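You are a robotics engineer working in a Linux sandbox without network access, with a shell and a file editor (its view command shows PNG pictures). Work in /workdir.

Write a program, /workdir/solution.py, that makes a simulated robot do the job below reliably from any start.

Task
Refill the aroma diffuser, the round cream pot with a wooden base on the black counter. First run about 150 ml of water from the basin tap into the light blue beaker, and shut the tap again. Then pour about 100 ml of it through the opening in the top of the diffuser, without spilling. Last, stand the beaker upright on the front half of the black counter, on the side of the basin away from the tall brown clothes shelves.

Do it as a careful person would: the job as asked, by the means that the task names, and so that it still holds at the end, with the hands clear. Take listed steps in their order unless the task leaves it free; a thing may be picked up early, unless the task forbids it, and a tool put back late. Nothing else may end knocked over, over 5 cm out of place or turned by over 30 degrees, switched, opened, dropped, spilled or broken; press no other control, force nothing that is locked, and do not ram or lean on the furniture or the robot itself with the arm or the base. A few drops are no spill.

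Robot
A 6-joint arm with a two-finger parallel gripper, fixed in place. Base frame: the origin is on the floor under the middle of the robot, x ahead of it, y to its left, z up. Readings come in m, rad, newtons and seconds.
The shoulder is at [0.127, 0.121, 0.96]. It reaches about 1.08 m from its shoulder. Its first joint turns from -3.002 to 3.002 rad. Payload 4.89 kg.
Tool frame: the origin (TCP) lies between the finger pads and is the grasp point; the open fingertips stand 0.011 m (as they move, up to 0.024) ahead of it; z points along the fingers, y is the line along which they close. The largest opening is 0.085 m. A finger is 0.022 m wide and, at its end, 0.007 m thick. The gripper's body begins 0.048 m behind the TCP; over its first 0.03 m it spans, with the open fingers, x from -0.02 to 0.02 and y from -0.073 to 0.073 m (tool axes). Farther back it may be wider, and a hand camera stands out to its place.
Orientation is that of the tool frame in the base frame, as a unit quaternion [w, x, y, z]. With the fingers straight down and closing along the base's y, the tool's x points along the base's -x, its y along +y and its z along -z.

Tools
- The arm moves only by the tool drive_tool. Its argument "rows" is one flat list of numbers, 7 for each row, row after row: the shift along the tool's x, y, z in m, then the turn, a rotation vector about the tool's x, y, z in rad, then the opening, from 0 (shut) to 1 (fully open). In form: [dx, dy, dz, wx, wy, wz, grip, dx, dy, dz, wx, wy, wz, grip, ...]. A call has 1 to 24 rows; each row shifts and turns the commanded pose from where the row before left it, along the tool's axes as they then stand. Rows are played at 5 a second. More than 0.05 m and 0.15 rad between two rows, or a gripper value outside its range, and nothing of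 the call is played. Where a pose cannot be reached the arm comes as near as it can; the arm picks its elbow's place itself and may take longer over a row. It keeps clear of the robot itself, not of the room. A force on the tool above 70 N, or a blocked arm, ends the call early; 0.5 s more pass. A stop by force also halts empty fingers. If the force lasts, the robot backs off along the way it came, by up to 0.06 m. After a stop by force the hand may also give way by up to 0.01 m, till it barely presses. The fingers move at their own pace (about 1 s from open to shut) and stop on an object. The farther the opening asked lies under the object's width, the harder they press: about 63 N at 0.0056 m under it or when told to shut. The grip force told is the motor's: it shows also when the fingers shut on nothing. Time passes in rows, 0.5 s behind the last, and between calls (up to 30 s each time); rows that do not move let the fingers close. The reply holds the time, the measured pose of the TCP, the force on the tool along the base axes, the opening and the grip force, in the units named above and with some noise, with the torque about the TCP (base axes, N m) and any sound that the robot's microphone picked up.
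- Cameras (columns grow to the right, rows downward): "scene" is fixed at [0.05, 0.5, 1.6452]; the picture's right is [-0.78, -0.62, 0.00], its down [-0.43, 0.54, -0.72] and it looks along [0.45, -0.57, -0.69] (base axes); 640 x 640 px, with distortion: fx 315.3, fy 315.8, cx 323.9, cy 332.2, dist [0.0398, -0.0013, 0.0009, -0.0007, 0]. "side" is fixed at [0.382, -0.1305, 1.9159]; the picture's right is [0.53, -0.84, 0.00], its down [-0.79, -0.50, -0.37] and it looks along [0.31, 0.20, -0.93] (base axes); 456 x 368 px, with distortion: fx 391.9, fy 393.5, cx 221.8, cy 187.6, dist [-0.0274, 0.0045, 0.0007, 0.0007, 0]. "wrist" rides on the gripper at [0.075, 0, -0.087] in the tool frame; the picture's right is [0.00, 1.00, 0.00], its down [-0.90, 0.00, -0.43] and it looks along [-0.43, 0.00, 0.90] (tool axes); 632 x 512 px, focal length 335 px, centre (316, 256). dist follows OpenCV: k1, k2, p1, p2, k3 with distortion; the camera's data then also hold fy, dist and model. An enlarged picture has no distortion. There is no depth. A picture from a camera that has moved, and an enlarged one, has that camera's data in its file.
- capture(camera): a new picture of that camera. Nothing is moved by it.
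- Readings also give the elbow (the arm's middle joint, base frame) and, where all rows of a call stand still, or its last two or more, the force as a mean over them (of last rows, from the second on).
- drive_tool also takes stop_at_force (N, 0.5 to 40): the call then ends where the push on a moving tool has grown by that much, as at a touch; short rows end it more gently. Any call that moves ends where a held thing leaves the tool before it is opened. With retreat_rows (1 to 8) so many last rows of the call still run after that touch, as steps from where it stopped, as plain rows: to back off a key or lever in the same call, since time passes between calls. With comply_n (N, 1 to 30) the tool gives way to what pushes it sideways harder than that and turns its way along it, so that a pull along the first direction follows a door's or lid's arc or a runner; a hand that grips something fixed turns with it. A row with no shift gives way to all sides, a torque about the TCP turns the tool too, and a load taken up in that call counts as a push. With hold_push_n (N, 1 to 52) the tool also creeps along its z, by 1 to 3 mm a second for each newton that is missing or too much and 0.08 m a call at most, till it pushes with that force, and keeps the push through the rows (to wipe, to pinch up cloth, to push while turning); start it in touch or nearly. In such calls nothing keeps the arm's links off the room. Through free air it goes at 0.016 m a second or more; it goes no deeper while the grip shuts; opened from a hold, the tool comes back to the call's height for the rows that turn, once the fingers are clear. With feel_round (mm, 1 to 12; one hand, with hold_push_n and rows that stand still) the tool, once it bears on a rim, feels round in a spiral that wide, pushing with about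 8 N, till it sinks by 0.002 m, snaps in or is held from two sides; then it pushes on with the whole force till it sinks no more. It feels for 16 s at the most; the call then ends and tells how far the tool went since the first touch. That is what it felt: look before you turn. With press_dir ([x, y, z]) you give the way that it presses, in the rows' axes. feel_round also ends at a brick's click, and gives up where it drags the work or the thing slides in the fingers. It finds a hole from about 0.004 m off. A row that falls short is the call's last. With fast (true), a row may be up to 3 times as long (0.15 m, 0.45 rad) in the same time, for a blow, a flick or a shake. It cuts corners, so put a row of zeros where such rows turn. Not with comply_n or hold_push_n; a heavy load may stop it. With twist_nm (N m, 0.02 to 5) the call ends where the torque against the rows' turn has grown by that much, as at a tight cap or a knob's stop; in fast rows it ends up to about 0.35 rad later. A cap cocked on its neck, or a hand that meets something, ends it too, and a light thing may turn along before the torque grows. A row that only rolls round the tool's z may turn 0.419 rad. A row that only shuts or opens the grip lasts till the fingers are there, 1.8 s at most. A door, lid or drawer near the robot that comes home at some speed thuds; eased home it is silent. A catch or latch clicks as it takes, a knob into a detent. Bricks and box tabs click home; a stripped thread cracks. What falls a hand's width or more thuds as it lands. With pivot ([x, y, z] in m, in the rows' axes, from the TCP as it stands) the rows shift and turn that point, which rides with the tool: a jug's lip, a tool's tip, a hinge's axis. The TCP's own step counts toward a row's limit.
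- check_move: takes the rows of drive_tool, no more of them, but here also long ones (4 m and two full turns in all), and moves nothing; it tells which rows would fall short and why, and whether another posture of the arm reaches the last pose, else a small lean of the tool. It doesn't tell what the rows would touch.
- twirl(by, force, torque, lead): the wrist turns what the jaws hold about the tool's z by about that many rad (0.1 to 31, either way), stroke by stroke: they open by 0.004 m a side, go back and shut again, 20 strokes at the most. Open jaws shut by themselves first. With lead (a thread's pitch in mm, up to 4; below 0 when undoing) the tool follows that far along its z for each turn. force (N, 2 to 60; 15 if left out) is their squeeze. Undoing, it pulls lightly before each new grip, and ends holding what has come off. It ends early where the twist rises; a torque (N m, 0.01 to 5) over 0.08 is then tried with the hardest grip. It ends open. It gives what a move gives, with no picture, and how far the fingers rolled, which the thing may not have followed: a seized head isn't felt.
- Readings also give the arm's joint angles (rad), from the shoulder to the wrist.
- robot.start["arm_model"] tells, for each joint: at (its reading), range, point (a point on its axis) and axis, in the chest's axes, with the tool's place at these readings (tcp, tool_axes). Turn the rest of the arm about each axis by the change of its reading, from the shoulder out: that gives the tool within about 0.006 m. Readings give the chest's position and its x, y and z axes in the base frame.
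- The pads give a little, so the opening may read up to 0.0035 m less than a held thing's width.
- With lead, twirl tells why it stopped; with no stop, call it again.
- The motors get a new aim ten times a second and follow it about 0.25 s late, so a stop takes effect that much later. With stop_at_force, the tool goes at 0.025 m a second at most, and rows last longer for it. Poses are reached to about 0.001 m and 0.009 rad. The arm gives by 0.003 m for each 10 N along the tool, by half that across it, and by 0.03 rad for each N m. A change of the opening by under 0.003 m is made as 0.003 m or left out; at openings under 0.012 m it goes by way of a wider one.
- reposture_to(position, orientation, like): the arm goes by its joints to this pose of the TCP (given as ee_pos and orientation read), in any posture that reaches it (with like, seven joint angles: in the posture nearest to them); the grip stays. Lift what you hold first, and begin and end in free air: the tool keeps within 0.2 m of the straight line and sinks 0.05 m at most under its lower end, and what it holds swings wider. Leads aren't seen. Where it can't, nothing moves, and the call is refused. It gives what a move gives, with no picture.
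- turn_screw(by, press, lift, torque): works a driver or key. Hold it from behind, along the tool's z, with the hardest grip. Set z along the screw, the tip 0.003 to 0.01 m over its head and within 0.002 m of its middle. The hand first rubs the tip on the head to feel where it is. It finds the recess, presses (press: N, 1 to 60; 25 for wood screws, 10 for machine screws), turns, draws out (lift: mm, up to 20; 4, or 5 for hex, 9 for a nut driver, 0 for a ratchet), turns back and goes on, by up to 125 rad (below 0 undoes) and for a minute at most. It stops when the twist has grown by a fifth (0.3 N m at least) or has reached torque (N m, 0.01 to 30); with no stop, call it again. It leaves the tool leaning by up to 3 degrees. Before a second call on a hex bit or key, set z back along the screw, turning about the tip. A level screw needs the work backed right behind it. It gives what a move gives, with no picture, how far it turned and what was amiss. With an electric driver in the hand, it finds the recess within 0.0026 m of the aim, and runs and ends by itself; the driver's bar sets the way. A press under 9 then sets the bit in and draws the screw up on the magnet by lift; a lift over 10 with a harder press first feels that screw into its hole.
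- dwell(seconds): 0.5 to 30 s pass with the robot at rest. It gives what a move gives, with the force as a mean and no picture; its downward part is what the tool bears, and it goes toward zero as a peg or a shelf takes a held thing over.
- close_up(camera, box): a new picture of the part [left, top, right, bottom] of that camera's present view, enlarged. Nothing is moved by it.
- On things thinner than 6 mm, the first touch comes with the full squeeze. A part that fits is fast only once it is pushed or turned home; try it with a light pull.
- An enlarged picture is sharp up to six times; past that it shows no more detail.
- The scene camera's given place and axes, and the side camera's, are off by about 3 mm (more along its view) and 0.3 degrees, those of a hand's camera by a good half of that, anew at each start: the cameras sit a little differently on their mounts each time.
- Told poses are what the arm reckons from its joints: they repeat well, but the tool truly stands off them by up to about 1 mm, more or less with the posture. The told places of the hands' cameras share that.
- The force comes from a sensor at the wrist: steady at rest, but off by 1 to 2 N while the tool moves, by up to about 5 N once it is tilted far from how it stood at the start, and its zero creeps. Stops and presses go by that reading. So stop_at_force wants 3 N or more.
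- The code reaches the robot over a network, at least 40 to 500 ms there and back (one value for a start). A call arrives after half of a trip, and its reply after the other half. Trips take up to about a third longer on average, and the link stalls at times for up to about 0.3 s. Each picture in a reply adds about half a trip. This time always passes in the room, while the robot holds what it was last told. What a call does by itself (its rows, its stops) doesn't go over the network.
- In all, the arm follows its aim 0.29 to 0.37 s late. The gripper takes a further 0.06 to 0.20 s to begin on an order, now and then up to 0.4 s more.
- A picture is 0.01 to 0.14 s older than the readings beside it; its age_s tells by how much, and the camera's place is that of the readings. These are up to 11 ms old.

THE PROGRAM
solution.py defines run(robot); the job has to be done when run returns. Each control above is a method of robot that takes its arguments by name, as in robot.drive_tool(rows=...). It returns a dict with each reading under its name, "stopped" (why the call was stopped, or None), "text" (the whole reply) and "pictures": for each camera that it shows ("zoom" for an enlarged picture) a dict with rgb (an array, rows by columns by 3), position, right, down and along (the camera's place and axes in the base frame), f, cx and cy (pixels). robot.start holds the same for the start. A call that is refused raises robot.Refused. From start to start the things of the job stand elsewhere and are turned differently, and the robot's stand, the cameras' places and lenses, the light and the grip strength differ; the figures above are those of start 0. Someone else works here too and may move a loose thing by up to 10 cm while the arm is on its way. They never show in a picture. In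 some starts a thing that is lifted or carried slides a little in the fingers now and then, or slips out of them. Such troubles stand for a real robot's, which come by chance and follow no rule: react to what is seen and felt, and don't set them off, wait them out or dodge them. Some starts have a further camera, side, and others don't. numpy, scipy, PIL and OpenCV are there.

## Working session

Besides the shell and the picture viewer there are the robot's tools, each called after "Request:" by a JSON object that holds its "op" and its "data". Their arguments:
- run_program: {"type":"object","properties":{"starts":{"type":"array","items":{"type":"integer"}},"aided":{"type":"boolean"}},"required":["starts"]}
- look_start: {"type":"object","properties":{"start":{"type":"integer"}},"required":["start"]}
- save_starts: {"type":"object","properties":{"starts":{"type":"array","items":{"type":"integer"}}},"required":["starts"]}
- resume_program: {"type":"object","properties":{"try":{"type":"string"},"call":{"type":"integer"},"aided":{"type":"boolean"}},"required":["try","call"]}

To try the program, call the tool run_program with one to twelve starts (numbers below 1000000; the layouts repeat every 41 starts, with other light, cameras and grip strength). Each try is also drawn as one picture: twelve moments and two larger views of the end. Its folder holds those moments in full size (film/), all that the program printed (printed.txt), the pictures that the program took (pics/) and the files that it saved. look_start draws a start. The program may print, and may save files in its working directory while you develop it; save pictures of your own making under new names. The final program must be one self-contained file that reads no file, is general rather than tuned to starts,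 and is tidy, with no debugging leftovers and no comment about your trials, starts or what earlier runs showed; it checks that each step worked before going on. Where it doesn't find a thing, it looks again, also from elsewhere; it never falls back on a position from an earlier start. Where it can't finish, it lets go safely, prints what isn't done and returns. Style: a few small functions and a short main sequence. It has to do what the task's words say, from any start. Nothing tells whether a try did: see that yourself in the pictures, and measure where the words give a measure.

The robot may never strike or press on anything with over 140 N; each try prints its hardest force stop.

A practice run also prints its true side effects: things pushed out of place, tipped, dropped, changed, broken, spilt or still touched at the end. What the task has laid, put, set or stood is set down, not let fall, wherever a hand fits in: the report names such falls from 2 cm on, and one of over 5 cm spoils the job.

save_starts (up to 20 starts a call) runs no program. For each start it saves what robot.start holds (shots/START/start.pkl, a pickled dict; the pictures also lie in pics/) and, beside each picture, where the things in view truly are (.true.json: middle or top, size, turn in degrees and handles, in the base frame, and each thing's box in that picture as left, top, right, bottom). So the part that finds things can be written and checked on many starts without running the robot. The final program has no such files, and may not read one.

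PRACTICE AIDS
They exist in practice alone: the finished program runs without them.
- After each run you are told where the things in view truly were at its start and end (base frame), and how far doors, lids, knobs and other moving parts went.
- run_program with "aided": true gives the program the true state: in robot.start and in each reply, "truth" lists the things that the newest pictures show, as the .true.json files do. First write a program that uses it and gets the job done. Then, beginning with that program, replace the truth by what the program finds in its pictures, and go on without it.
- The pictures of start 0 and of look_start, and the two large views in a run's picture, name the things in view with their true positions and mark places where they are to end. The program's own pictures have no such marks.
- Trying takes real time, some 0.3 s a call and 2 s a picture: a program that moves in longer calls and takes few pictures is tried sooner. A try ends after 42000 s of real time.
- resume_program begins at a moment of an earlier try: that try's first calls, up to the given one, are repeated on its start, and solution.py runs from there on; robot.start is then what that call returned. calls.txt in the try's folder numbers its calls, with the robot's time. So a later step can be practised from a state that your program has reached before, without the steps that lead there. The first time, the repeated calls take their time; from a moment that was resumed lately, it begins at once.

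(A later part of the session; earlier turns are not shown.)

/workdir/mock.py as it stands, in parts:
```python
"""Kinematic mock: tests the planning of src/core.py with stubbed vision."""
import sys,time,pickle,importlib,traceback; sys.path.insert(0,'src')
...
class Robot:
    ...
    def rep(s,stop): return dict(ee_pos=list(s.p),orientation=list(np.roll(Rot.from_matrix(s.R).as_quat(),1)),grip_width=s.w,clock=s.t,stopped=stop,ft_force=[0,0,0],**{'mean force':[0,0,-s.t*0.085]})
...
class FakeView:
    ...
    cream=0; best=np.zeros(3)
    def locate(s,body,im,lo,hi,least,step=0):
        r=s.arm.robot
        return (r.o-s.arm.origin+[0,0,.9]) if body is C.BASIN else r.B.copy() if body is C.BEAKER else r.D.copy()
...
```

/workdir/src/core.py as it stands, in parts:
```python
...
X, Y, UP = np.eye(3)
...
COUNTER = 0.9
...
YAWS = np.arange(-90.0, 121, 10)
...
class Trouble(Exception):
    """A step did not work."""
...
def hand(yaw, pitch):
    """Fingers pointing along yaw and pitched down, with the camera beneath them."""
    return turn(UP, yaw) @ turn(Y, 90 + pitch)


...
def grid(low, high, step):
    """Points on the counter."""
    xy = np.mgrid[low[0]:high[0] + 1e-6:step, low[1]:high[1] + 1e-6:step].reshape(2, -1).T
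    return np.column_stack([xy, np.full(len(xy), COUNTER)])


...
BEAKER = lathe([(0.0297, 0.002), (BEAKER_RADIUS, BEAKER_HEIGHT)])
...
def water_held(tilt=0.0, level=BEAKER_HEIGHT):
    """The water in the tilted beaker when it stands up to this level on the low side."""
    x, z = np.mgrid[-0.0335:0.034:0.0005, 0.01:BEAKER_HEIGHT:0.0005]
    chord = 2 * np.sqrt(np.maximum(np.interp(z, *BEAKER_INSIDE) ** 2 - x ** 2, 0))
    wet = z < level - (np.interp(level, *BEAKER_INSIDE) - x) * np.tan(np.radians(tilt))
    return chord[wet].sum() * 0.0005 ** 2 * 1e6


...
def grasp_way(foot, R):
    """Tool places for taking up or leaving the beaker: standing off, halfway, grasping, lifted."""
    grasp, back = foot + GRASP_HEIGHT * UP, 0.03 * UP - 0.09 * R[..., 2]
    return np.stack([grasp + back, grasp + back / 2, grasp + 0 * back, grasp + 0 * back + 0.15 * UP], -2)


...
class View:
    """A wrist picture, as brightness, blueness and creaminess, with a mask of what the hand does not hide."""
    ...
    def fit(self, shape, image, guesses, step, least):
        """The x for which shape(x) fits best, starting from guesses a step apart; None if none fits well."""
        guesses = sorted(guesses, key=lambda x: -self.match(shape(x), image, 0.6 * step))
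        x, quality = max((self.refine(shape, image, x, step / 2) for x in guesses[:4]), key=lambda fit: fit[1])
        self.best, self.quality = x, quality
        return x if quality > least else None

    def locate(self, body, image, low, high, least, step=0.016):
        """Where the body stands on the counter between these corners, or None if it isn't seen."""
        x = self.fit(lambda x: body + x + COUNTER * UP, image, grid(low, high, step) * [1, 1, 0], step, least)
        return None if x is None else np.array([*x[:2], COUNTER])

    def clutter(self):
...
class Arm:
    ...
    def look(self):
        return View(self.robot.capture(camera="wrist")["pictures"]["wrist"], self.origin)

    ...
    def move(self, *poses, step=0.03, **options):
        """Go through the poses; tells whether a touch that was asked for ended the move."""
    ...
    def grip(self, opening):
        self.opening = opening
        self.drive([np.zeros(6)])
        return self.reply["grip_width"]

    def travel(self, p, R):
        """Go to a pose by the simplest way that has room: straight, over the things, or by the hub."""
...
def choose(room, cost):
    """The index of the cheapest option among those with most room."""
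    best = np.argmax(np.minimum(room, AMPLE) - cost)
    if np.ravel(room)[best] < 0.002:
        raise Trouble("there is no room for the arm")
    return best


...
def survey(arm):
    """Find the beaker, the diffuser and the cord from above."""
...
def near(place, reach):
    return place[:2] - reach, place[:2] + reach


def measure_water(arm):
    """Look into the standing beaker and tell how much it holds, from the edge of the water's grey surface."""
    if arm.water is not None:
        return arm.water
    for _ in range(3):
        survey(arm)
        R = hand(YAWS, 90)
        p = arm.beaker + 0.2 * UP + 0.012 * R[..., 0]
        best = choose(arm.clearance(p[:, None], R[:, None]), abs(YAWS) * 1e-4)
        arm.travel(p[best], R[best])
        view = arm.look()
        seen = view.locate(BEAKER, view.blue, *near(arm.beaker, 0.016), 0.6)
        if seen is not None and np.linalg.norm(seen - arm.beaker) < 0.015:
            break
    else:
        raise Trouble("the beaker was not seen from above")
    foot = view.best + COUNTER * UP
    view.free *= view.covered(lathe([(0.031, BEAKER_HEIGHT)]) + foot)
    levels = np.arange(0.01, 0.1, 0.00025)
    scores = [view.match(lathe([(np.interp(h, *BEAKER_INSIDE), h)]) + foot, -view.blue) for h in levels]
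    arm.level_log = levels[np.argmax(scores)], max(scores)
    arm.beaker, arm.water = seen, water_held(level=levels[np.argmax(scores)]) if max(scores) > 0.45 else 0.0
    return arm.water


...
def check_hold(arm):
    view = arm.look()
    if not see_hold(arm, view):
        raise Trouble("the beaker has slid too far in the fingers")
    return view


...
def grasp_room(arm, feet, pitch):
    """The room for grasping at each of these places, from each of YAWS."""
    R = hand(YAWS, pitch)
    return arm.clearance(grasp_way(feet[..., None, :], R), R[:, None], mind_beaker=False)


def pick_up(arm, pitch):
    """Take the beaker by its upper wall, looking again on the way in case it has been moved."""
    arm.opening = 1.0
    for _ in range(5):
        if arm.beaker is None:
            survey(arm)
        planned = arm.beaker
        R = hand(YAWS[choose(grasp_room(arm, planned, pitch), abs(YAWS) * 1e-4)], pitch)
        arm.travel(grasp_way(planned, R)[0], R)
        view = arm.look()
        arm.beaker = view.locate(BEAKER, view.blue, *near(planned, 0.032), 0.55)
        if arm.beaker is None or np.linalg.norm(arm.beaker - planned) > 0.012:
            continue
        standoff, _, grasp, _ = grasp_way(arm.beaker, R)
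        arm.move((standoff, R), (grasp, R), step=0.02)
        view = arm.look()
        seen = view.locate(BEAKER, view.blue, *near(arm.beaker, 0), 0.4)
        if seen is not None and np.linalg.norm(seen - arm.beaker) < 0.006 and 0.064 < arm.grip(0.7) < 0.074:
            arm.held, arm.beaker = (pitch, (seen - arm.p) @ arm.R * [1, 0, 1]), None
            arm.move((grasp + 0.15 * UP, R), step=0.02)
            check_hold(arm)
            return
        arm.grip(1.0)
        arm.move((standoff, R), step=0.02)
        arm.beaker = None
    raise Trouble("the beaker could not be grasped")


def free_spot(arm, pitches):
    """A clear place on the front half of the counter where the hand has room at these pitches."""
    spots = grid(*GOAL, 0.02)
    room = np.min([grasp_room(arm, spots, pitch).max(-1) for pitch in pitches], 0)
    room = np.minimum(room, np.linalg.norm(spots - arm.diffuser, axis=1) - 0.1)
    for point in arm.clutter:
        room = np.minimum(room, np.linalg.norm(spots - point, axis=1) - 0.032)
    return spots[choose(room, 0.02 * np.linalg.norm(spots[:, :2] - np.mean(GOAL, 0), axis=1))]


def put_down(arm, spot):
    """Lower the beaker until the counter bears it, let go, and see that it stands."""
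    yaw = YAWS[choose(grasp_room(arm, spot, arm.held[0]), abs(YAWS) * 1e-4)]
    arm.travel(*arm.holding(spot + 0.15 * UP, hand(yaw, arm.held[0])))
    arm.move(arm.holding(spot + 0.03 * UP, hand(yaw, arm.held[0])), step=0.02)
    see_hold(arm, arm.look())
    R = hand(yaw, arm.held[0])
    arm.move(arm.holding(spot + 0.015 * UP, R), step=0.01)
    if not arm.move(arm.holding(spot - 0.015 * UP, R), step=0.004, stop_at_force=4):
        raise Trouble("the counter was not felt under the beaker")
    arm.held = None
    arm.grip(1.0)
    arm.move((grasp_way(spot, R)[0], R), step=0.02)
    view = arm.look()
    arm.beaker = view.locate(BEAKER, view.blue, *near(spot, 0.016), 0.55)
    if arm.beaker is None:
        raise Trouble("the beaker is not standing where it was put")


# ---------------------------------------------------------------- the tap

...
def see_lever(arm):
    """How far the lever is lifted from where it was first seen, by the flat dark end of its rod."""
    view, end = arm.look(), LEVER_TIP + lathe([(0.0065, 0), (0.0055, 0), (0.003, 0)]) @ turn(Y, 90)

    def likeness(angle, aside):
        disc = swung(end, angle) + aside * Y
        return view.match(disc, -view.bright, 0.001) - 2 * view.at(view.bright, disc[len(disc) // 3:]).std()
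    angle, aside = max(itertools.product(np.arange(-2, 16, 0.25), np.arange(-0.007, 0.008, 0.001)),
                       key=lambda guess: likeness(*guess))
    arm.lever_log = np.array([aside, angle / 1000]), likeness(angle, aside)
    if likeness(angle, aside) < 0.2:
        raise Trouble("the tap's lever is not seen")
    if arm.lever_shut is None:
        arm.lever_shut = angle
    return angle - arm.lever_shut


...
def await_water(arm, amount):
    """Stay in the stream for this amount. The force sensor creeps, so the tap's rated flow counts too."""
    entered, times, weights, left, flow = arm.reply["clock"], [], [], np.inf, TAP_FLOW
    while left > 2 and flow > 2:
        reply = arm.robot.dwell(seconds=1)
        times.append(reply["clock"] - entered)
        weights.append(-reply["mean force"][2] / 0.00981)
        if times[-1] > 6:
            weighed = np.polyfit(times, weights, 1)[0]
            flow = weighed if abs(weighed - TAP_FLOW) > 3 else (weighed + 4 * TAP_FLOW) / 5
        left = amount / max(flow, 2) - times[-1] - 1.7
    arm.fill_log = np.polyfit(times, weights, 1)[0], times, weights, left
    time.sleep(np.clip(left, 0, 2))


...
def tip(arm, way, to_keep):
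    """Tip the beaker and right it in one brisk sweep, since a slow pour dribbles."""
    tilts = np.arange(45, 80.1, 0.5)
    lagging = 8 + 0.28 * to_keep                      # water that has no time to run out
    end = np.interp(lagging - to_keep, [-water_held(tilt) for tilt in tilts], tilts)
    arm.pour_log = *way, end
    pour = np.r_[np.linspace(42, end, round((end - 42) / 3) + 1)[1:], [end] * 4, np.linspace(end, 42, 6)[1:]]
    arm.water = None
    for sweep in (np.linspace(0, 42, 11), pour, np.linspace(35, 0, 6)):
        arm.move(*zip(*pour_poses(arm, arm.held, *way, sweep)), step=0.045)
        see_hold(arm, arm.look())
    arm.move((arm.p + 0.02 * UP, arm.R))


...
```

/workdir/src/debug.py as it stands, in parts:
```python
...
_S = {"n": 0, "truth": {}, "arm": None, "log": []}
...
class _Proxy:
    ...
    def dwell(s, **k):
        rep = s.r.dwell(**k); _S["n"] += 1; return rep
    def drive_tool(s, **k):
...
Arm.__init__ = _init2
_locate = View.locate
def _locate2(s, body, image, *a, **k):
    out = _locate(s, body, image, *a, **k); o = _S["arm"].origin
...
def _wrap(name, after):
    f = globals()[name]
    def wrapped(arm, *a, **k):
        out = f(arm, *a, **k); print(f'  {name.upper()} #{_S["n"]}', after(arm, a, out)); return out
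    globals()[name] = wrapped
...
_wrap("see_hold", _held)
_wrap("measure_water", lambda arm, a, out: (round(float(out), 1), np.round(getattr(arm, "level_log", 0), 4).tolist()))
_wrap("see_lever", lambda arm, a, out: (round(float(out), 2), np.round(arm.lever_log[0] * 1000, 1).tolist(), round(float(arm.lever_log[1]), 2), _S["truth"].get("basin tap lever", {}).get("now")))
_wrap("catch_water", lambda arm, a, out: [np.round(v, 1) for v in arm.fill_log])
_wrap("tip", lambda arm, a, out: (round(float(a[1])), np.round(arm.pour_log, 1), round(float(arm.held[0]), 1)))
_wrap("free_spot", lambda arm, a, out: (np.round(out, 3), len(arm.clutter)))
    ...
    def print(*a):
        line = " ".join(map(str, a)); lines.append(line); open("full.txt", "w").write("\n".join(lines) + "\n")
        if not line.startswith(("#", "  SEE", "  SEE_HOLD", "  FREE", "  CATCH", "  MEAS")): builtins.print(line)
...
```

```bash
cd /workdir && python3 - <<'E'
s=open('src/core.py').read()
a=s.index('def pick_up(arm, pitch):'); b=s.index('def free_spot(')
s=s[:a]+'''def close_in(arm, R):
    """Bring the open hand round the beaker, looking at each stage; backs off and tells if it has been moved."""
    standoff = grasp_way(arm.beaker, R)[0]
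    arm.travel(standoff, R)
    for stage, tolerance in enumerate((0.012, 0.008, 0.006)):
        expected = arm.beaker
        way = [(p, R) for p in grasp_way(expected, R)[stage - 1:stage + 1]]
        touched = stage and arm.move(*way, step=0.005, stop_at_force=6)
        view = arm.look()
        arm.beaker = view.locate(BEAKER, view.blue, *near(expected, 0.048), 0.5)
        if touched or arm.beaker is None or np.linalg.norm(arm.beaker - expected) > tolerance:
            arm.move((standoff, R), step=0.02)
            return False
    return True


def pick_up(arm, pitch):
    """Take the beaker by its upper wall and lift it."""
    for _ in range(5):
        arm.grip(1.0)
        if arm.beaker is None:
            survey(arm)
        R = hand(YAWS[choose(grasp_room(arm, arm.beaker, pitch), abs(YAWS) * 1e-4)], pitch)
        if not close_in(arm, R):
            continue
        foot, arm.beaker = (arm.beaker - arm.p) @ arm.R * [1, 0, 1], None
        if not 0.064 < arm.grip(0.7) < 0.074:
            raise Trouble("the fingers did not shut on the beaker")
        arm.held = pitch, foot
        arm.move((arm.p + 0.15 * UP, R), step=0.02)
        check_hold(arm)
        return
    raise Trouble("the beaker could not be grasped")


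'''+s[b:]
s=s.replace('''        self.best, self.quality = x, quality
''','')
s=s.replace('''    def locate(self, body, image, low, high, least, step=0.016):
        """Where the body stands on the counter between these corners, or None if it isn't seen."""
        x = self.fit(lambda x: body + x + COUNTER * UP, image, grid(low, high, step) * [1, 1, 0], step, least)
        return None if x is None else np.array([*x[:2], COUNTER])
''','''    def locate(self, body, image, low, high, least, step=0.016, on_counter=True):
        """Where the body stands between these corners, or None if it isn't seen."""
        x = self.fit(lambda x: body + x + COUNTER * UP, image, grid(low, high, step) * [1, 1, 0], step, least)
        return None if x is None else x * [1, 1, not on_counter] + COUNTER * UP
''')
s=s.replace('''        seen = view.locate(BEAKER, view.blue, *near(arm.beaker, 0.016), 0.6)
        if seen is not None and np.linalg.norm(seen - arm.beaker) < 0.015:
            break
    else:
        raise Trouble("the beaker was not seen from above")
    foot = view.best + COUNTER * UP
''','''        foot = view.locate(BEAKER, view.blue, *near(arm.beaker, 0.016), 0.6, on_counter=False)
        if foot is not None and np.linalg.norm((foot - arm.beaker)[:2]) < 0.015:
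            break
    else:
        raise Trouble("the beaker was not seen from above")
    arm.beaker = np.array([*foot[:2], COUNTER])
''')
s=s.replace('''    arm.level_log = levels[np.argmax(scores)], max(scores)
    arm.beaker, arm.water = seen, water_held(level=levels[np.argmax(scores)]) if max(scores) > 0.45 else 0.0
''','''    arm.water = water_held(level=levels[np.argmax(scores)]) if max(scores) > 0.45 else 0.0
''')
s=s.replace('''    arm.lever_log = np.array([aside, angle / 1000]), likeness(angle, aside)
''','')
s=s.replace('''    arm.fill_log = np.polyfit(times, weights, 1)[0], times, weights, left
''','')
s=s.replace('''    arm.pour_log = *way, end
''','')
open('src/core.py','w').write(s)
E
grep -n "_log\|\.best\|\.quality" src/core.py; cat runs/016_start24/full.txt | cut -c1-190 | sed -n 1,70p
```

```text
#1 move<find_basin<run rows 3 p [ 0.3997 -0.1005  1.3297] F [0.4, -0.3, 0.3] w 0.0853 0.1 t 1.6  
  SEE #2 find_basin basin top [ 0.7812 -0.2248] z 0.3 q 0.94 err [ 3.2 -1.5]
#3 move<travel<find_basin rows 10 p [-0.1308  0.013   1.3299] F [-0.3, 0.1, 0.2] w 0.0853 0.0 t 5.1  
  SEE #4 find_basin basin top [-0.0007 -0.0005] z -0.8 q 0.91 err [ 2.5 -2.1]
  MEASURE_WATER #4 (0.0, 0)
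#5 move<travel<survey rows 13 p [-0.1479  0.3906  1.3106] F [0.0, -0.9, 0.3] w 0.0853 0.1 t 9.1  
  SEE #6 survey beaker [-0.2055  0.4375] z -0.3 q 0.88 err [ 4.1 -1.9]
  SEE #6 survey diffuser [-0.0644  0.4354] z -0.7 q 0.84 err [6.1 1.1]
  FREE_SPOT #6 (array([-0.155,  0.345,  0.9  ]), 149)
#7 move<travel<set_tap rows 16 p [0.0262 0.0113 1.1071] F [0.0, -1.2, 0.2] w 0.0428 0.0 t 14.8  
#8 move<set_tap<draw_water rows 1 p [0.043  0.0119 1.0844] F [1.0, -0.9, 0.0] w 0.0428 0.1 t 15.8  
  SEE_LEVER #9 (0.0, [3.0, 2.2], 0.67, -0.0)
#10 move<swing_lever<set_tap rows 4 p [0.0826 0.0106 1.0273] F [1.2, -0.7, 0.5] w 0.0428 0.0 t 18.4  
#11 grip<swing_lever<set_tap rows 1 p [0.0823 0.0125 1.0274] F [-0.2, 3.1, 0.1] w 0.0137 47.1 t 20.2  
#12 move<swing_lever<set_tap rows 4 p [0.0856 0.0127 1.0355] F [-1.6, 4.5, 0.7] w 0.0137 47.3 t 21.8  
#13 move<swing_lever<set_tap rows 1 p [0.0857 0.0127 1.0357] F [-1.7, 4.1, 0.7] w 0.0137 46.5 t 23.0  
#14 grip<swing_lever<set_tap rows 1 p [0.0856 0.0128 1.0356] F [0.8, -1.0, -0.4] w 0.0428 0.0 t 24.8  
#15 move<swing_lever<set_tap rows 4 p [0.0441 0.0103 1.0849] F [0.5, -0.8, -0.1] w 0.0428 0.2 t 26.4  
  SEE_LEVER #16 (5.0, [2.0, 7.2], 0.48, 4.9)
#17 move<set_tap<draw_water rows 2 p [0.0253 0.0106 1.1086] F [1.0, -0.8, -0.1] w 0.0428 0.0 t 28.7  
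#18 move<travel<pick_up rows 18 p [-0.255   0.4384  1.0911] F [0.9, -1.2, 0.0] w 0.0853 0.0 t 33.1  
  SEE #19 pick_up beaker [-0.2073  0.4398] z 0.9 q 0.87 err [2.2 0.5]
#20 move<pick_up<draw_water rows 7 p [-0.2077  0.4401  0.9863] F [1.1, -1.1, 0.8] w 0.0853 0.3 t 35.9  
  SEE #21 pick_up beaker [-0.2172  0.3811] z 1.8 q 0.79 err [1.4 1.8]
#22 grip<pick_up<draw_water rows 1 p [-0.2078  0.4401  0.9859] F [0.6, -0.7, 1.0] w 0.0853 0.2 t 37.4  
#23 move<pick_up<draw_water rows 6 p [-0.259   0.4396  1.0896] F [0.9, -0.9, 0.1] w 0.0853 0.0 t 39.4  
#24 move<travel<survey rows 9 p [-0.1507  0.3907  1.3106] F [-0.2, -0.5, -0.6] w 0.0853 0.1 t 42.0  
  SEE #25 survey beaker [-0.2153  0.3797] z 0.5 q 0.89 err [ 3.2 -0.6]
  SEE #25 survey diffuser [-0.0648  0.4353] z -0.3 q 0.87 err [5.7 0.9]
#26 move<travel<pick_up rows 9 p [-0.2671  0.3799  1.0901] F [1.1, -0.9, 0.7] w 0.0853 0.1 t 45.6  
  SEE #27 pick_up beaker [-0.2172  0.3802] z 2.0 q 0.90 err [ 1.3 -0.2]
#28 move<pick_up<draw_water rows 7 p [-0.2169  0.3796  0.9855] F [0.5, -1.0, 0.5] w 0.0853 0.0 t 48.4  
  SEE #29 pick_up beaker [-0.2172  0.3807] z 1.6 q 0.91 err [1.3 0.3]
#30 grip<pick_up<draw_water rows 1 p [-0.2167  0.3795  0.9857] F [0.2, -0.7, 1.4] w 0.0708 46.5 t 50.3  
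#31 move<pick_up<draw_water rows 8 p [-0.2169  0.3798  1.1355] F [0.9, -0.6, -0.9] w 0.0708 46.6 t 52.7  
  SEE_HOLD #32 ('pitch 55.1 foot [ -0.7   0.  -84.6] q 0.89 tilt 0.2', (array([ 0.8, -0.5,  1. ]), 1))
#33 move<travel<catch_water rows 14 p [-0.0656  0.0109  1.053 ] F [0.6, -0.4, -0.8] w 0.0708 46.8 t 57.4  
  SEE_HOLD #34 ('pitch 55.3 foot [ -0.4   0.  -84.8] q 0.71 tilt 0.2', (array([ 1.6, -1.5,  1.2]), 1))
#35 move<catch_water<draw_water rows 6 p [-0.0248  0.0113  0.9021] F [1.2, -0.9, 0.0] w 0.0708 46.6 t 60.6  
  SEE_HOLD #36 ('pitch 54.4 foot [ -0.    0.  -84.5] q 0.72 tilt 0.7', (array([ 1.3, -1.1,  1.6]), 1))
#37 move<catch_water<draw_water rows 5 p [0.044  0.0108 0.9026] F [0.5, 0.1, -0.1] w 0.0708 45.8 t 63.6  
#46 move<catch_water<draw_water rows 12 p [-0.0655  0.0119  1.0531] F [0.9, -1.1, -2.3] w 0.0708 46.3 t 81.4  
  SEE_HOLD #47 ('pitch 55.0 foot [ -0.3   0.  -83.6] q 0.68 tilt 0.2', (array([ 1.6, -0.5,  1.5]), 0))
  CATCH_WATER #47 [np.float64(8.7), array([ 1.7,  3.4,  5.2,  6.9,  8.6, 10.3, 12.1, 13.8]), array([ 32.6,  53. ,  69.3,  82.6,  96.8, 111.1, 126.4, 141.7]), np.float64(0.7)]
#48 move<travel<put_down rows 12 p [-0.1561  0.3444  1.1332] F [1.1, -1.0, -2.0] w 0.0703 46.3 t 85.6  
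#49 move<put_down<draw_water rows 6 p [-0.1547  0.3446  1.0143] F [0.3, -1.1, -1.4] w 0.0703 46.2 t 87.7  
  SEE_HOLD #50 ('pitch 54.0 foot [  1.    0.  -83.4] q 0.87 tilt 0.9', (array([ 1.3, -0.9,  1.9]), 1))
#51 move<put_down<draw_water rows 2 p [-0.1562  0.3452  0.9979] F [1.0, -0.8, -1.3] w 0.0703 46.4 t 89.9  
#52 move<put_down<draw_water rows 8 p [-0.1554  0.3451  0.9859] F [0.8, -0.8, -0.3] w 0.0703 46.3 t 91.7 stopped in row 6: the force on the tool changed by as much as was asked; the commande
#53 grip<put_down<draw_water rows 1 p [-0.1553  0.345   0.986 ] F [0.4, -0.8, 0.3] w 0.0853 0.1 t 93.1  
#54 move<put_down<draw_water rows 6 p [-0.2093  0.345   1.0884] F [0.7, -1.0, 0.1] w 0.0853 0.1 t 95.2  
  SEE #55 put_down beaker [-0.1539  0.3455] z 2.0 q 0.89 err [1.6 0.1]
#56 move<travel<set_tap rows 14 p [0.025  0.0092 1.1081] F [0.2, -0.8, -0.1] w 0.0424 0.2 t 99.4  
#57 move<set_tap<draw_water rows 1 p [0.0433 0.0115 1.0844] F [0.4, -1.0, 0.4] w 0.0424 0.1 t 100.4  
  SEE_LEVER #58 (5.25, [3.0, 7.5], 0.49, 4.9)
#59 move<swing_lever<set_tap rows 4 p [0.0866 0.0105 1.0353] F [0.5, -0.5, 0.5] w 0.0424 0.0 t 103.0  
#60 grip<swing_lever<set_tap rows 1 p [0.0866 0.0125 1.0353] F [0.0, 5.4, 0.1] w 0.0137 46.7 t 104.8  
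#61 move<swing_lever<set_tap rows 4 p [0.0826 0.0126 1.0271] F [2.4, 3.5, 3.8] w 0.0137 46.6 t 106.5  
#62 move<swing_lever<set_tap rows 1 p [0.0825 0.0126 1.0267] F [3.3, 4.3, 6.9] w 0.0137 46.5 t 107.5  
#63 grip<swing_lever<set_tap rows 1 p [0.0825 0.0127 1.0268] F [0.9, -0.6, 0.8] w 0.0428 0.0 t 109.5  
#64 move<swing_lever<set_tap rows 4 p [0.042  0.0091 1.0801] F [1.5, -0.6, -0.9] w 0.0428 0.2 t 111.2  
  SEE_LEVER #65 (0.0, [3.0, 2.2], 0.68, 0.0)
#66 move<set_tap<draw_water rows 2 p [0.0255 0.011  1.1093] F [1.4, -0.8, -0.5] w 0.0428 0.0 t 113.3  
#67 move<travel<survey rows 16 p [-0.1501  0.3914  1.3069] F [-0.3, -0.8, 0.0] w 0.0853 0.1 t 117.4  
  SEE #68 survey beaker [-0.1514  0.3454] z 0.5 q 0.89 err [ 4.1 -0. ]
  SEE #68 survey diffuser [-0.0647  0.4355] z -0.3 q 0.86 err [5.8 1.2]
#69 move<travel<measure_water rows 8 p [-0.1637  0.3462  1.1002] F [-0.2, -0.4, -0.1] w 0.0853 0.1 t 120.8  
  SEE #70 measure_water beaker [-0.1524  0.3458] z 1.4 q 0.94 err [3.1 0.4]
  MEASURE_WATER #70 (149.1, [0.064, 0.8881])
  MEASURE_WATER #70 (149.1, [0.064, 0.8881])
```

```bash
cd /workdir && python3 - <<'E'
s=open('src/core.py').read()
a=s.index('def close_in(arm, R):'); b=s.index('def pick_up(arm, pitch):')
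s=s[:a]+'''def beaker_in_place(arm, tolerance):
    """Look for the beaker around where it is thought to stand, and tell whether it is there."""
    view, expected = arm.look(), arm.beaker
    arm.beaker = view.locate(BEAKER, view.blue, *near(expected, 0.048), 0.5)
    return arm.beaker is not None and np.linalg.norm(arm.beaker - expected) < tolerance


def close_in(arm, R):
    """Bring the open hand round the beaker in stages; tells whether it got there with the beaker still in place."""
    standoff = grasp_way(arm.beaker, R)[0]
    arm.travel(standoff, R)
    if not beaker_in_place(arm, 0.012):
        return False
    for stage in (0, 1):
        way = [(p, R) for p in grasp_way(arm.beaker, R)[stage:stage + 2]]
        touched = arm.move(*way, step=0.005, stop_at_force=6)
        if not beaker_in_place(arm, 0.006) or touched:
            arm.move((standoff, R), step=0.02)
            return False
    return True


'''+s[b:]
old=s[s.index("    arm.held = None\n    arm.grip(1.0)\n    arm.move((grasp_way(spot, R)[0], R)"):s.index("# ---------------------------------------------------------------- the tap")]
s=s.replace(old,'''    arm.held, arm.beaker = None, spot
    arm.grip(1.0)
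    arm.move((grasp_way(spot, R)[0], R), step=0.02)
    if not beaker_in_place(arm, 0.03):
        raise Trouble("the beaker is not standing where it was put")


''')
s=s.replace('''    for _ in range(5):
        arm.grip(1.0)
        if arm.beaker is None:
''','''    arm.opening = 1.0
    for _ in range(5):
        if arm.beaker is None:
''')
open('src/core.py','w').write(s)

d=open('src/debug.py').read()
d=d.replace('_locate = View.locate\n','''_fit, _refine = View.fit, View.refine
def _fit2(s, *a):
    s.quality = -9; return _fit(s, *a)
def _refine2(s, *a):
    x, q = _refine(s, *a)
    if q > s.quality: s.best, s.quality = x, q
    return x, q
View.fit, View.refine = _fit2, _refine2
_locate = View.locate
''')
d=d.replace('''(round(float(out), 1), np.round(getattr(arm, "level_log", 0), 4).tolist()))''','''round(float(out), 1))''')
d=d.replace('''(round(float(out), 2), np.round(arm.lever_log[0] * 1000, 1).tolist(), round(float(arm.lever_log[1]), 2), _S''','''(round(float(out), 2), _S''')
d=d.replace('''_wrap("catch_water", lambda arm, a, out: [np.round(v, 1) for v in arm.fill_log])\n''','')
d=d.replace('''np.round(arm.pour_log, 1)''','''a[0]''')
d=d.replace('''rep = s.r.dwell(**k); _S["n"] += 1; return rep''','''rep = s.r.dwell(**k); _S["n"] += 1; print(f'#{_S["n"]} dwell t {rep["clock"]} {rep["mean force"]}'); return rep''')
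open('src/debug.py','w').write(d)
m=open('mock.py').read()
m=m.replace("def locate(s,body,im,lo,hi,least,step=0):","def locate(s,body,im,lo,hi,least,step=0,on_counter=True):")
open('mock.py','w').write(m)
E
sed -n 395,480p src/core.py; timeout 500 python3 mock.py 2>&1 | grep -v "^Done" | cut -c1-200 | tail -45
```

```text
# ---------------------------------------------------------------- handling the beaker

def grasp_room(arm, feet, pitch):
    """The room for grasping at each of these places, from each of YAWS."""
    R = hand(YAWS, pitch)
    return arm.clearance(grasp_way(feet[..., None, :], R), R[:, None], mind_beaker=False)


def beaker_in_place(arm, tolerance):
    """Look for the beaker around where it is thought to stand, and tell whether it is there."""
    view, expected = arm.look(), arm.beaker
    arm.beaker = view.locate(BEAKER, view.blue, *near(expected, 0.048), 0.5)
    return arm.beaker is not None and np.linalg.norm(arm.beaker - expected) < tolerance


def close_in(arm, R):
    """Bring the open hand round the beaker in stages; tells whether it got there with the beaker still in place."""
    standoff = grasp_way(arm.beaker, R)[0]
    arm.travel(standoff, R)
    if not beaker_in_place(arm, 0.012):
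        return False
    for stage in (0, 1):
        way = [(p, R) for p in grasp_way(arm.beaker, R)[stage:stage + 2]]
        touched = arm.move(*way, step=0.005, stop_at_force=6)
        if not beaker_in_place(arm, 0.006) or touched:
            arm.move((standoff, R), step=0.02)
            return False
    return True


def pick_up(arm, pitch):
    """Take the beaker by its upper wall and lift it."""
    arm.opening = 1.0
    for _ in range(5):
        if arm.beaker is None:
            survey(arm)
        R = hand(YAWS[choose(grasp_room(arm, arm.beaker, pitch), abs(YAWS) * 1e-4)], pitch)
        if not close_in(arm, R):
            continue
        foot, arm.beaker = (arm.beaker - arm.p) @ arm.R * [1, 0, 1], None
        if not 0.064 < arm.grip(0.7) < 0.074:
            raise Trouble("the fingers did not shut on the beaker")
        arm.held = pitch, foot
        arm.move((arm.p + 0.15 * UP, R), step=0.02)
        check_hold(arm)
        return
    raise Trouble("the beaker could not be grasped")


def free_spot(arm, pitches):
    """A clear place on the front half of the counter where the hand has room at these pitches."""
    spots = grid(*GOAL, 0.02)
    room = np.min([grasp_room(arm, spots, pitch).max(-1) for pitch in pitches], 0)
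    room = np.minimum(room, np.linalg.norm(spots - arm.diffuser, axis=1) - 0.1)
    for point in arm.clutter:
        room = np.minimum(room, np.linalg.norm(spots - point, axis=1) - 0.032)
    return spots[choose(room, 0.02 * np.linalg.norm(spots[:, :2] - np.mean(GOAL, 0), axis=1))]


def put_down(arm, spot):
    """Lower the beaker until the counter bears it, let go, and see that it stands."""
    yaw = YAWS[choose(grasp_room(arm, spot, arm.held[0]), abs(YAWS) * 1e-4)]
    arm.travel(*arm.holding(spot + 0.15 * UP, hand(yaw, arm.held[0])))
    arm.move(arm.holding(spot + 0.03 * UP, hand(yaw, arm.held[0])), step=0.02)
    see_hold(arm, arm.look())
    R = hand(yaw, arm.held[0])
    arm.move(arm.holding(spot + 0.015 * UP, R), step=0.01)
    if not arm.move(arm.holding(spot - 0.015 * UP, R), step=0.004, stop_at_force=4):
        raise Trouble("the counter was not felt under the beaker")
    arm.held, arm.beaker = None, spot
    arm.grip(1.0)
    arm.move((grasp_way(spot, R)[0], R), step=0.02)
    if not beaker_in_place(arm, 0.03):
        raise Trouble("the beaker is not standing where it was put")


# ---------------------------------------------------------------- the tap

def swung(p, angle):
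    """Where a point of the lever gets to when the lever is lifted by this angle."""
    return LEVER_PIVOT + (p - LEVER_PIVOT) @ turn(Y, angle).T


def elevation(p):
0 B [-0.15  0.56] D [0.01 0.33] end [-0.16  0.42] pour 0 [(17, 'travel<aim'), (17, 'travel<put_down')] t 133 jump 0.29 cpu 1.0
1 B [-0.15  0.57] D [0.   0.52] end [-0.15  0.43] pour 0 [(8, 'aim<pour_water'), (9, 'pouring_pitch<pour_water')] t 131 jump 0.3 cpu 0.9
2 B [-0.16  0.45] D [0.02 0.37] end [-0.15  0.43] pour 0 [(17, 'travel<aim'), (17, 'travel<put_down')] t 132 jump 0.29 cpu 1.0
3 B [-0.24  0.52] D [-0.05  0.41] end [-0.17  0.43] pour 0 [(17, 'travel<aim'), (17, 'travel<put_down')] t 135 jump 0.29 cpu 0.9
4 B [-0.19  0.45] D [0.01 0.36] end [-0.15  0.43] pour 0 [(17, 'travel<aim'), (17, 'travel<put_down')] t 132 jump 0.3 cpu 0.9
5 B [-0.25  0.53] D [-0.05  0.45] end [-0.18  0.4 ] pour 0 [(17, 'travel<aim'), (17, 'travel<put_down')] t 133 jump 0.29 cpu 0.9
6 B [-0.16  0.47] D [0.   0.36] end [-0.15  0.42] pour 0 [(17, 'travel<aim'), (17, 'travel<put_down')] t 131 jump 0.28 cpu 0.9
7 B [-0.16  0.49] D [-0.01  0.37] end [-0.15  0.43] pour 0 [(17, 'travel<aim'), (17, 'travel<put_down')] t 132 jump 0.3 cpu 1.1
8 B [-0.26  0.49] D [-0.04  0.44] end [-0.17  0.43] pour 0 [(17, 'travel<aim'), (17, 'travel<put_down')] t 135 jump 0.29 cpu 0.9
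9 B [-0.24  0.49] D [-0.04  0.33] end [-0.15  0.43] pour 0 [(17, 'travel<aim'), (17, 'travel<put_down')] t 135 jump 0.3 cpu 1.0
10 B [-0.12  0.53] D [-0.2   0.34] end [-0.13  0.49] pour 0 [(17, 'travel<aim'), (17, 'travel<put_down')] t 134 jump 0.23 cpu 1.1
11 B [0.02 0.46] D [-0.2   0.53] end [-0.14  0.43] pour 0 [(17, 'travel<aim'), (17, 'travel<put_down')] t 134 jump 0.28 cpu 1.1
12 B [-0.18  0.55] D [-0.17  0.41] end [-0.06  0.35] pour 0 [(16, 'pick_up<draw_water'), (17, 'travel<aim')] t 137 jump 0.25 cpu 1.1
13 B [-0.17  0.3 ] D [-0.03  0.49] end [-0.16  0.43] pour 0 [(9, 'aim<pour_water'), (9, 'pouring_pitch<pour_water')] t 129 jump 0.28 cpu 1.0
14 B [-0.18  0.51] D [-0.02  0.38] end [-0.15  0.43] pour 0 [(17, 'travel<aim'), (17, 'travel<put_down')] t 135 jump 0.29 cpu 1.0
15 B [-0.2   0.55] D [-0.11  0.42] end [-0.23  0.45] pour 0 [(17, 'travel<aim'), (17, 'travel<put_down')] t 132 jump 0.26 cpu 1.0
16 B [-0.2   0.32] D [0.02 0.48] end [-0.15  0.43] pour 0 [(9, 'aim<pour_water'), (9, 'pouring_pitch<pour_water')] t 130 jump 0.3 cpu 1.0
17 B [-0.15  0.53] D [-0.14  0.32] end [-0.18  0.44] pour 0 [(17, 'travel<aim'), (17, 'travel<put_down')] t 135 jump 0.23 cpu 1.1
18 B [-0.21  0.29] D [-0.15  0.52] end [-0.15  0.38] pour 0 [(17, 'travel<aim'), (17, 'travel<put_down')] t 130 jump 0.29 cpu 1.0
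19 B [-0.14  0.49] D [-0.01  0.49] end [-0.15  0.43] pour 0 [(9, 'aim<pour_water'), (10, 'pouring_pitch<pour_water')] t 133 jump 0.3 cpu 0.9
20 B [-0.01  0.35] D [-0.06  0.52] end [-0.16  0.42] pour 0 [(8, 'aim<pour_water'), (8, 'travel<aim')] t 128 jump 0.3 cpu 0.9
21 B [-0.25  0.37] D [0.03 0.4 ] end [-0.15  0.43] pour 0 [(17, 'travel<aim'), (17, 'travel<put_down')] t 132 jump 0.3 cpu 0.9
22 B [-0.21  0.48] D [-0.    0.42] end [-0.15  0.43] pour 0 [(17, 'travel<aim'), (17, 'travel<put_down')] t 132 jump 0.3 cpu 0.9
23 B [-0.24  0.31] D [-0.03  0.5 ] end [-0.15  0.43] pour 0 [(9, 'aim<pour_water'), (9, 'pouring_pitch<pour_water')] t 130 jump 0.29 cpu 0.9
24 B [-0.21  0.44] D [-0.07  0.43] end [-0.19  0.43] pour 0 [(17, 'travel<aim'), (17, 'travel<put_down')] t 133 jump 0.27 cpu 0.9
25 B [-0.16  0.54] D [0.01 0.38] end [-0.15  0.43] pour 0 [(17, 'travel<aim'), (17, 'travel<put_down')] t 134 jump 0.3 cpu 0.9
26 B [-0.18  0.48] D [-0.04  0.45] end [-0.17  0.43] pour 0 [(17, 'travel<aim'), (17, 'travel<put_down')] t 133 jump 0.29 cpu 0.9
27 B [-0.21  0.52] D [-0.04  0.5 ] end [-0.16  0.43] pour 0 [(9, 'aim<pour_water'), (9, 'pouring_pitch<pour_water')] t 131 jump 0.3 cpu 0.9
28 B [-0.23  0.51] D [-0.13  0.32] end [-0.18  0.44] pour 0 [(17, 'travel<aim'), (17, 'travel<put_down')] t 135 jump 0.28 cpu 0.9
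29 B [-0.03  0.47] D [-0.21  0.5 ] end [-0.11  0.4 ] pour 0 [(17, 'travel<aim'), (17, 'travel<put_down')] t 135 jump 0.25 cpu 0.9
30 B [-0.22  0.3 ] D [-0.05  0.42] end [-0.17  0.45] pour 0 [(17, 'travel<aim'), (17, 'travel<put_down')] t 132 jump 0.29 cpu 0.9
31 B [-0.19  0.31] D [-0.05  0.53] end [-0.15  0.42] pour 0 [(9, 'aim<pour_water'), (9, 'pouring_pitch<pour_water')] t 130 jump 0.29 cpu 0.9
32 B [-0.13  0.38] D [-0.18  0.54] end [-0.14  0.43] pour 0 [(14, 'aim<pour_water'), (14, 'pouring_pitch<pour_water')] t 131 jump 0.23 cpu 0.9
33 B [-0.22  0.5 ] D [0.02 0.34] end [-0.15  0.43] pour 0 [(17, 'travel<aim'), (17, 'travel<put_down')] t 133 jump 0.29 cpu 0.9
34 B [-0.25  0.49] D [-0.03  0.49] end [-0.15  0.43] pour 0 [(9, 'aim<pour_water'), (9, 'pouring_pitch<pour_water')] t 132 jump 0.29 cpu 0.9
35 B [-0.19  0.51] D [-0.02  0.47] end [-0.15  0.43] pour 0 [(17, 'travel<aim'), (17, 'travel<put_down')] t 136 jump 0.29 cpu 0.9
36 B [-0.22  0.57] D [0.01 0.44] end [-0.16  0.42] pour 0 [(8, 'travel<catch_water'), (17, 'travel<aim')] t 133 jump 0.3 cpu 0.9
37 B [-0.14  0.32] D [-0.06  0.46] end [-0.17  0.4 ] pour 0 [(17, 'travel<aim'), (17, 'travel<put_down')] t 130 jump 0.29 cpu 0.9
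38 B [-0.2   0.53] D [0.   0.33] end [-0.16  0.42] pour 0 [(17, 'travel<aim'), (17, 'travel<put_down')] t 132 jump 0.29 cpu 0.9
39 B [-0.23  0.36] D [-0.14  0.5 ] end [-0.2   0.38] pour 0 [(17, 'travel<aim'), (17, 'travel<put_down')] t 130 jump 0.28 cpu 0.9
40 B [-0.15  0.4 ] D [-0.02  0.45] end [-0.15  0.43] pour 0 [(17, 'travel<aim'), (17, 'travel<put_down')] t 133 jump 0.3 cpu 0.9
```

```bash
cd /workdir && cat src/core.py src/debug.py > solution.py && python3 -c "import ast;ast.parse(open('solution.py').read())"
```

```text
(no output)
```

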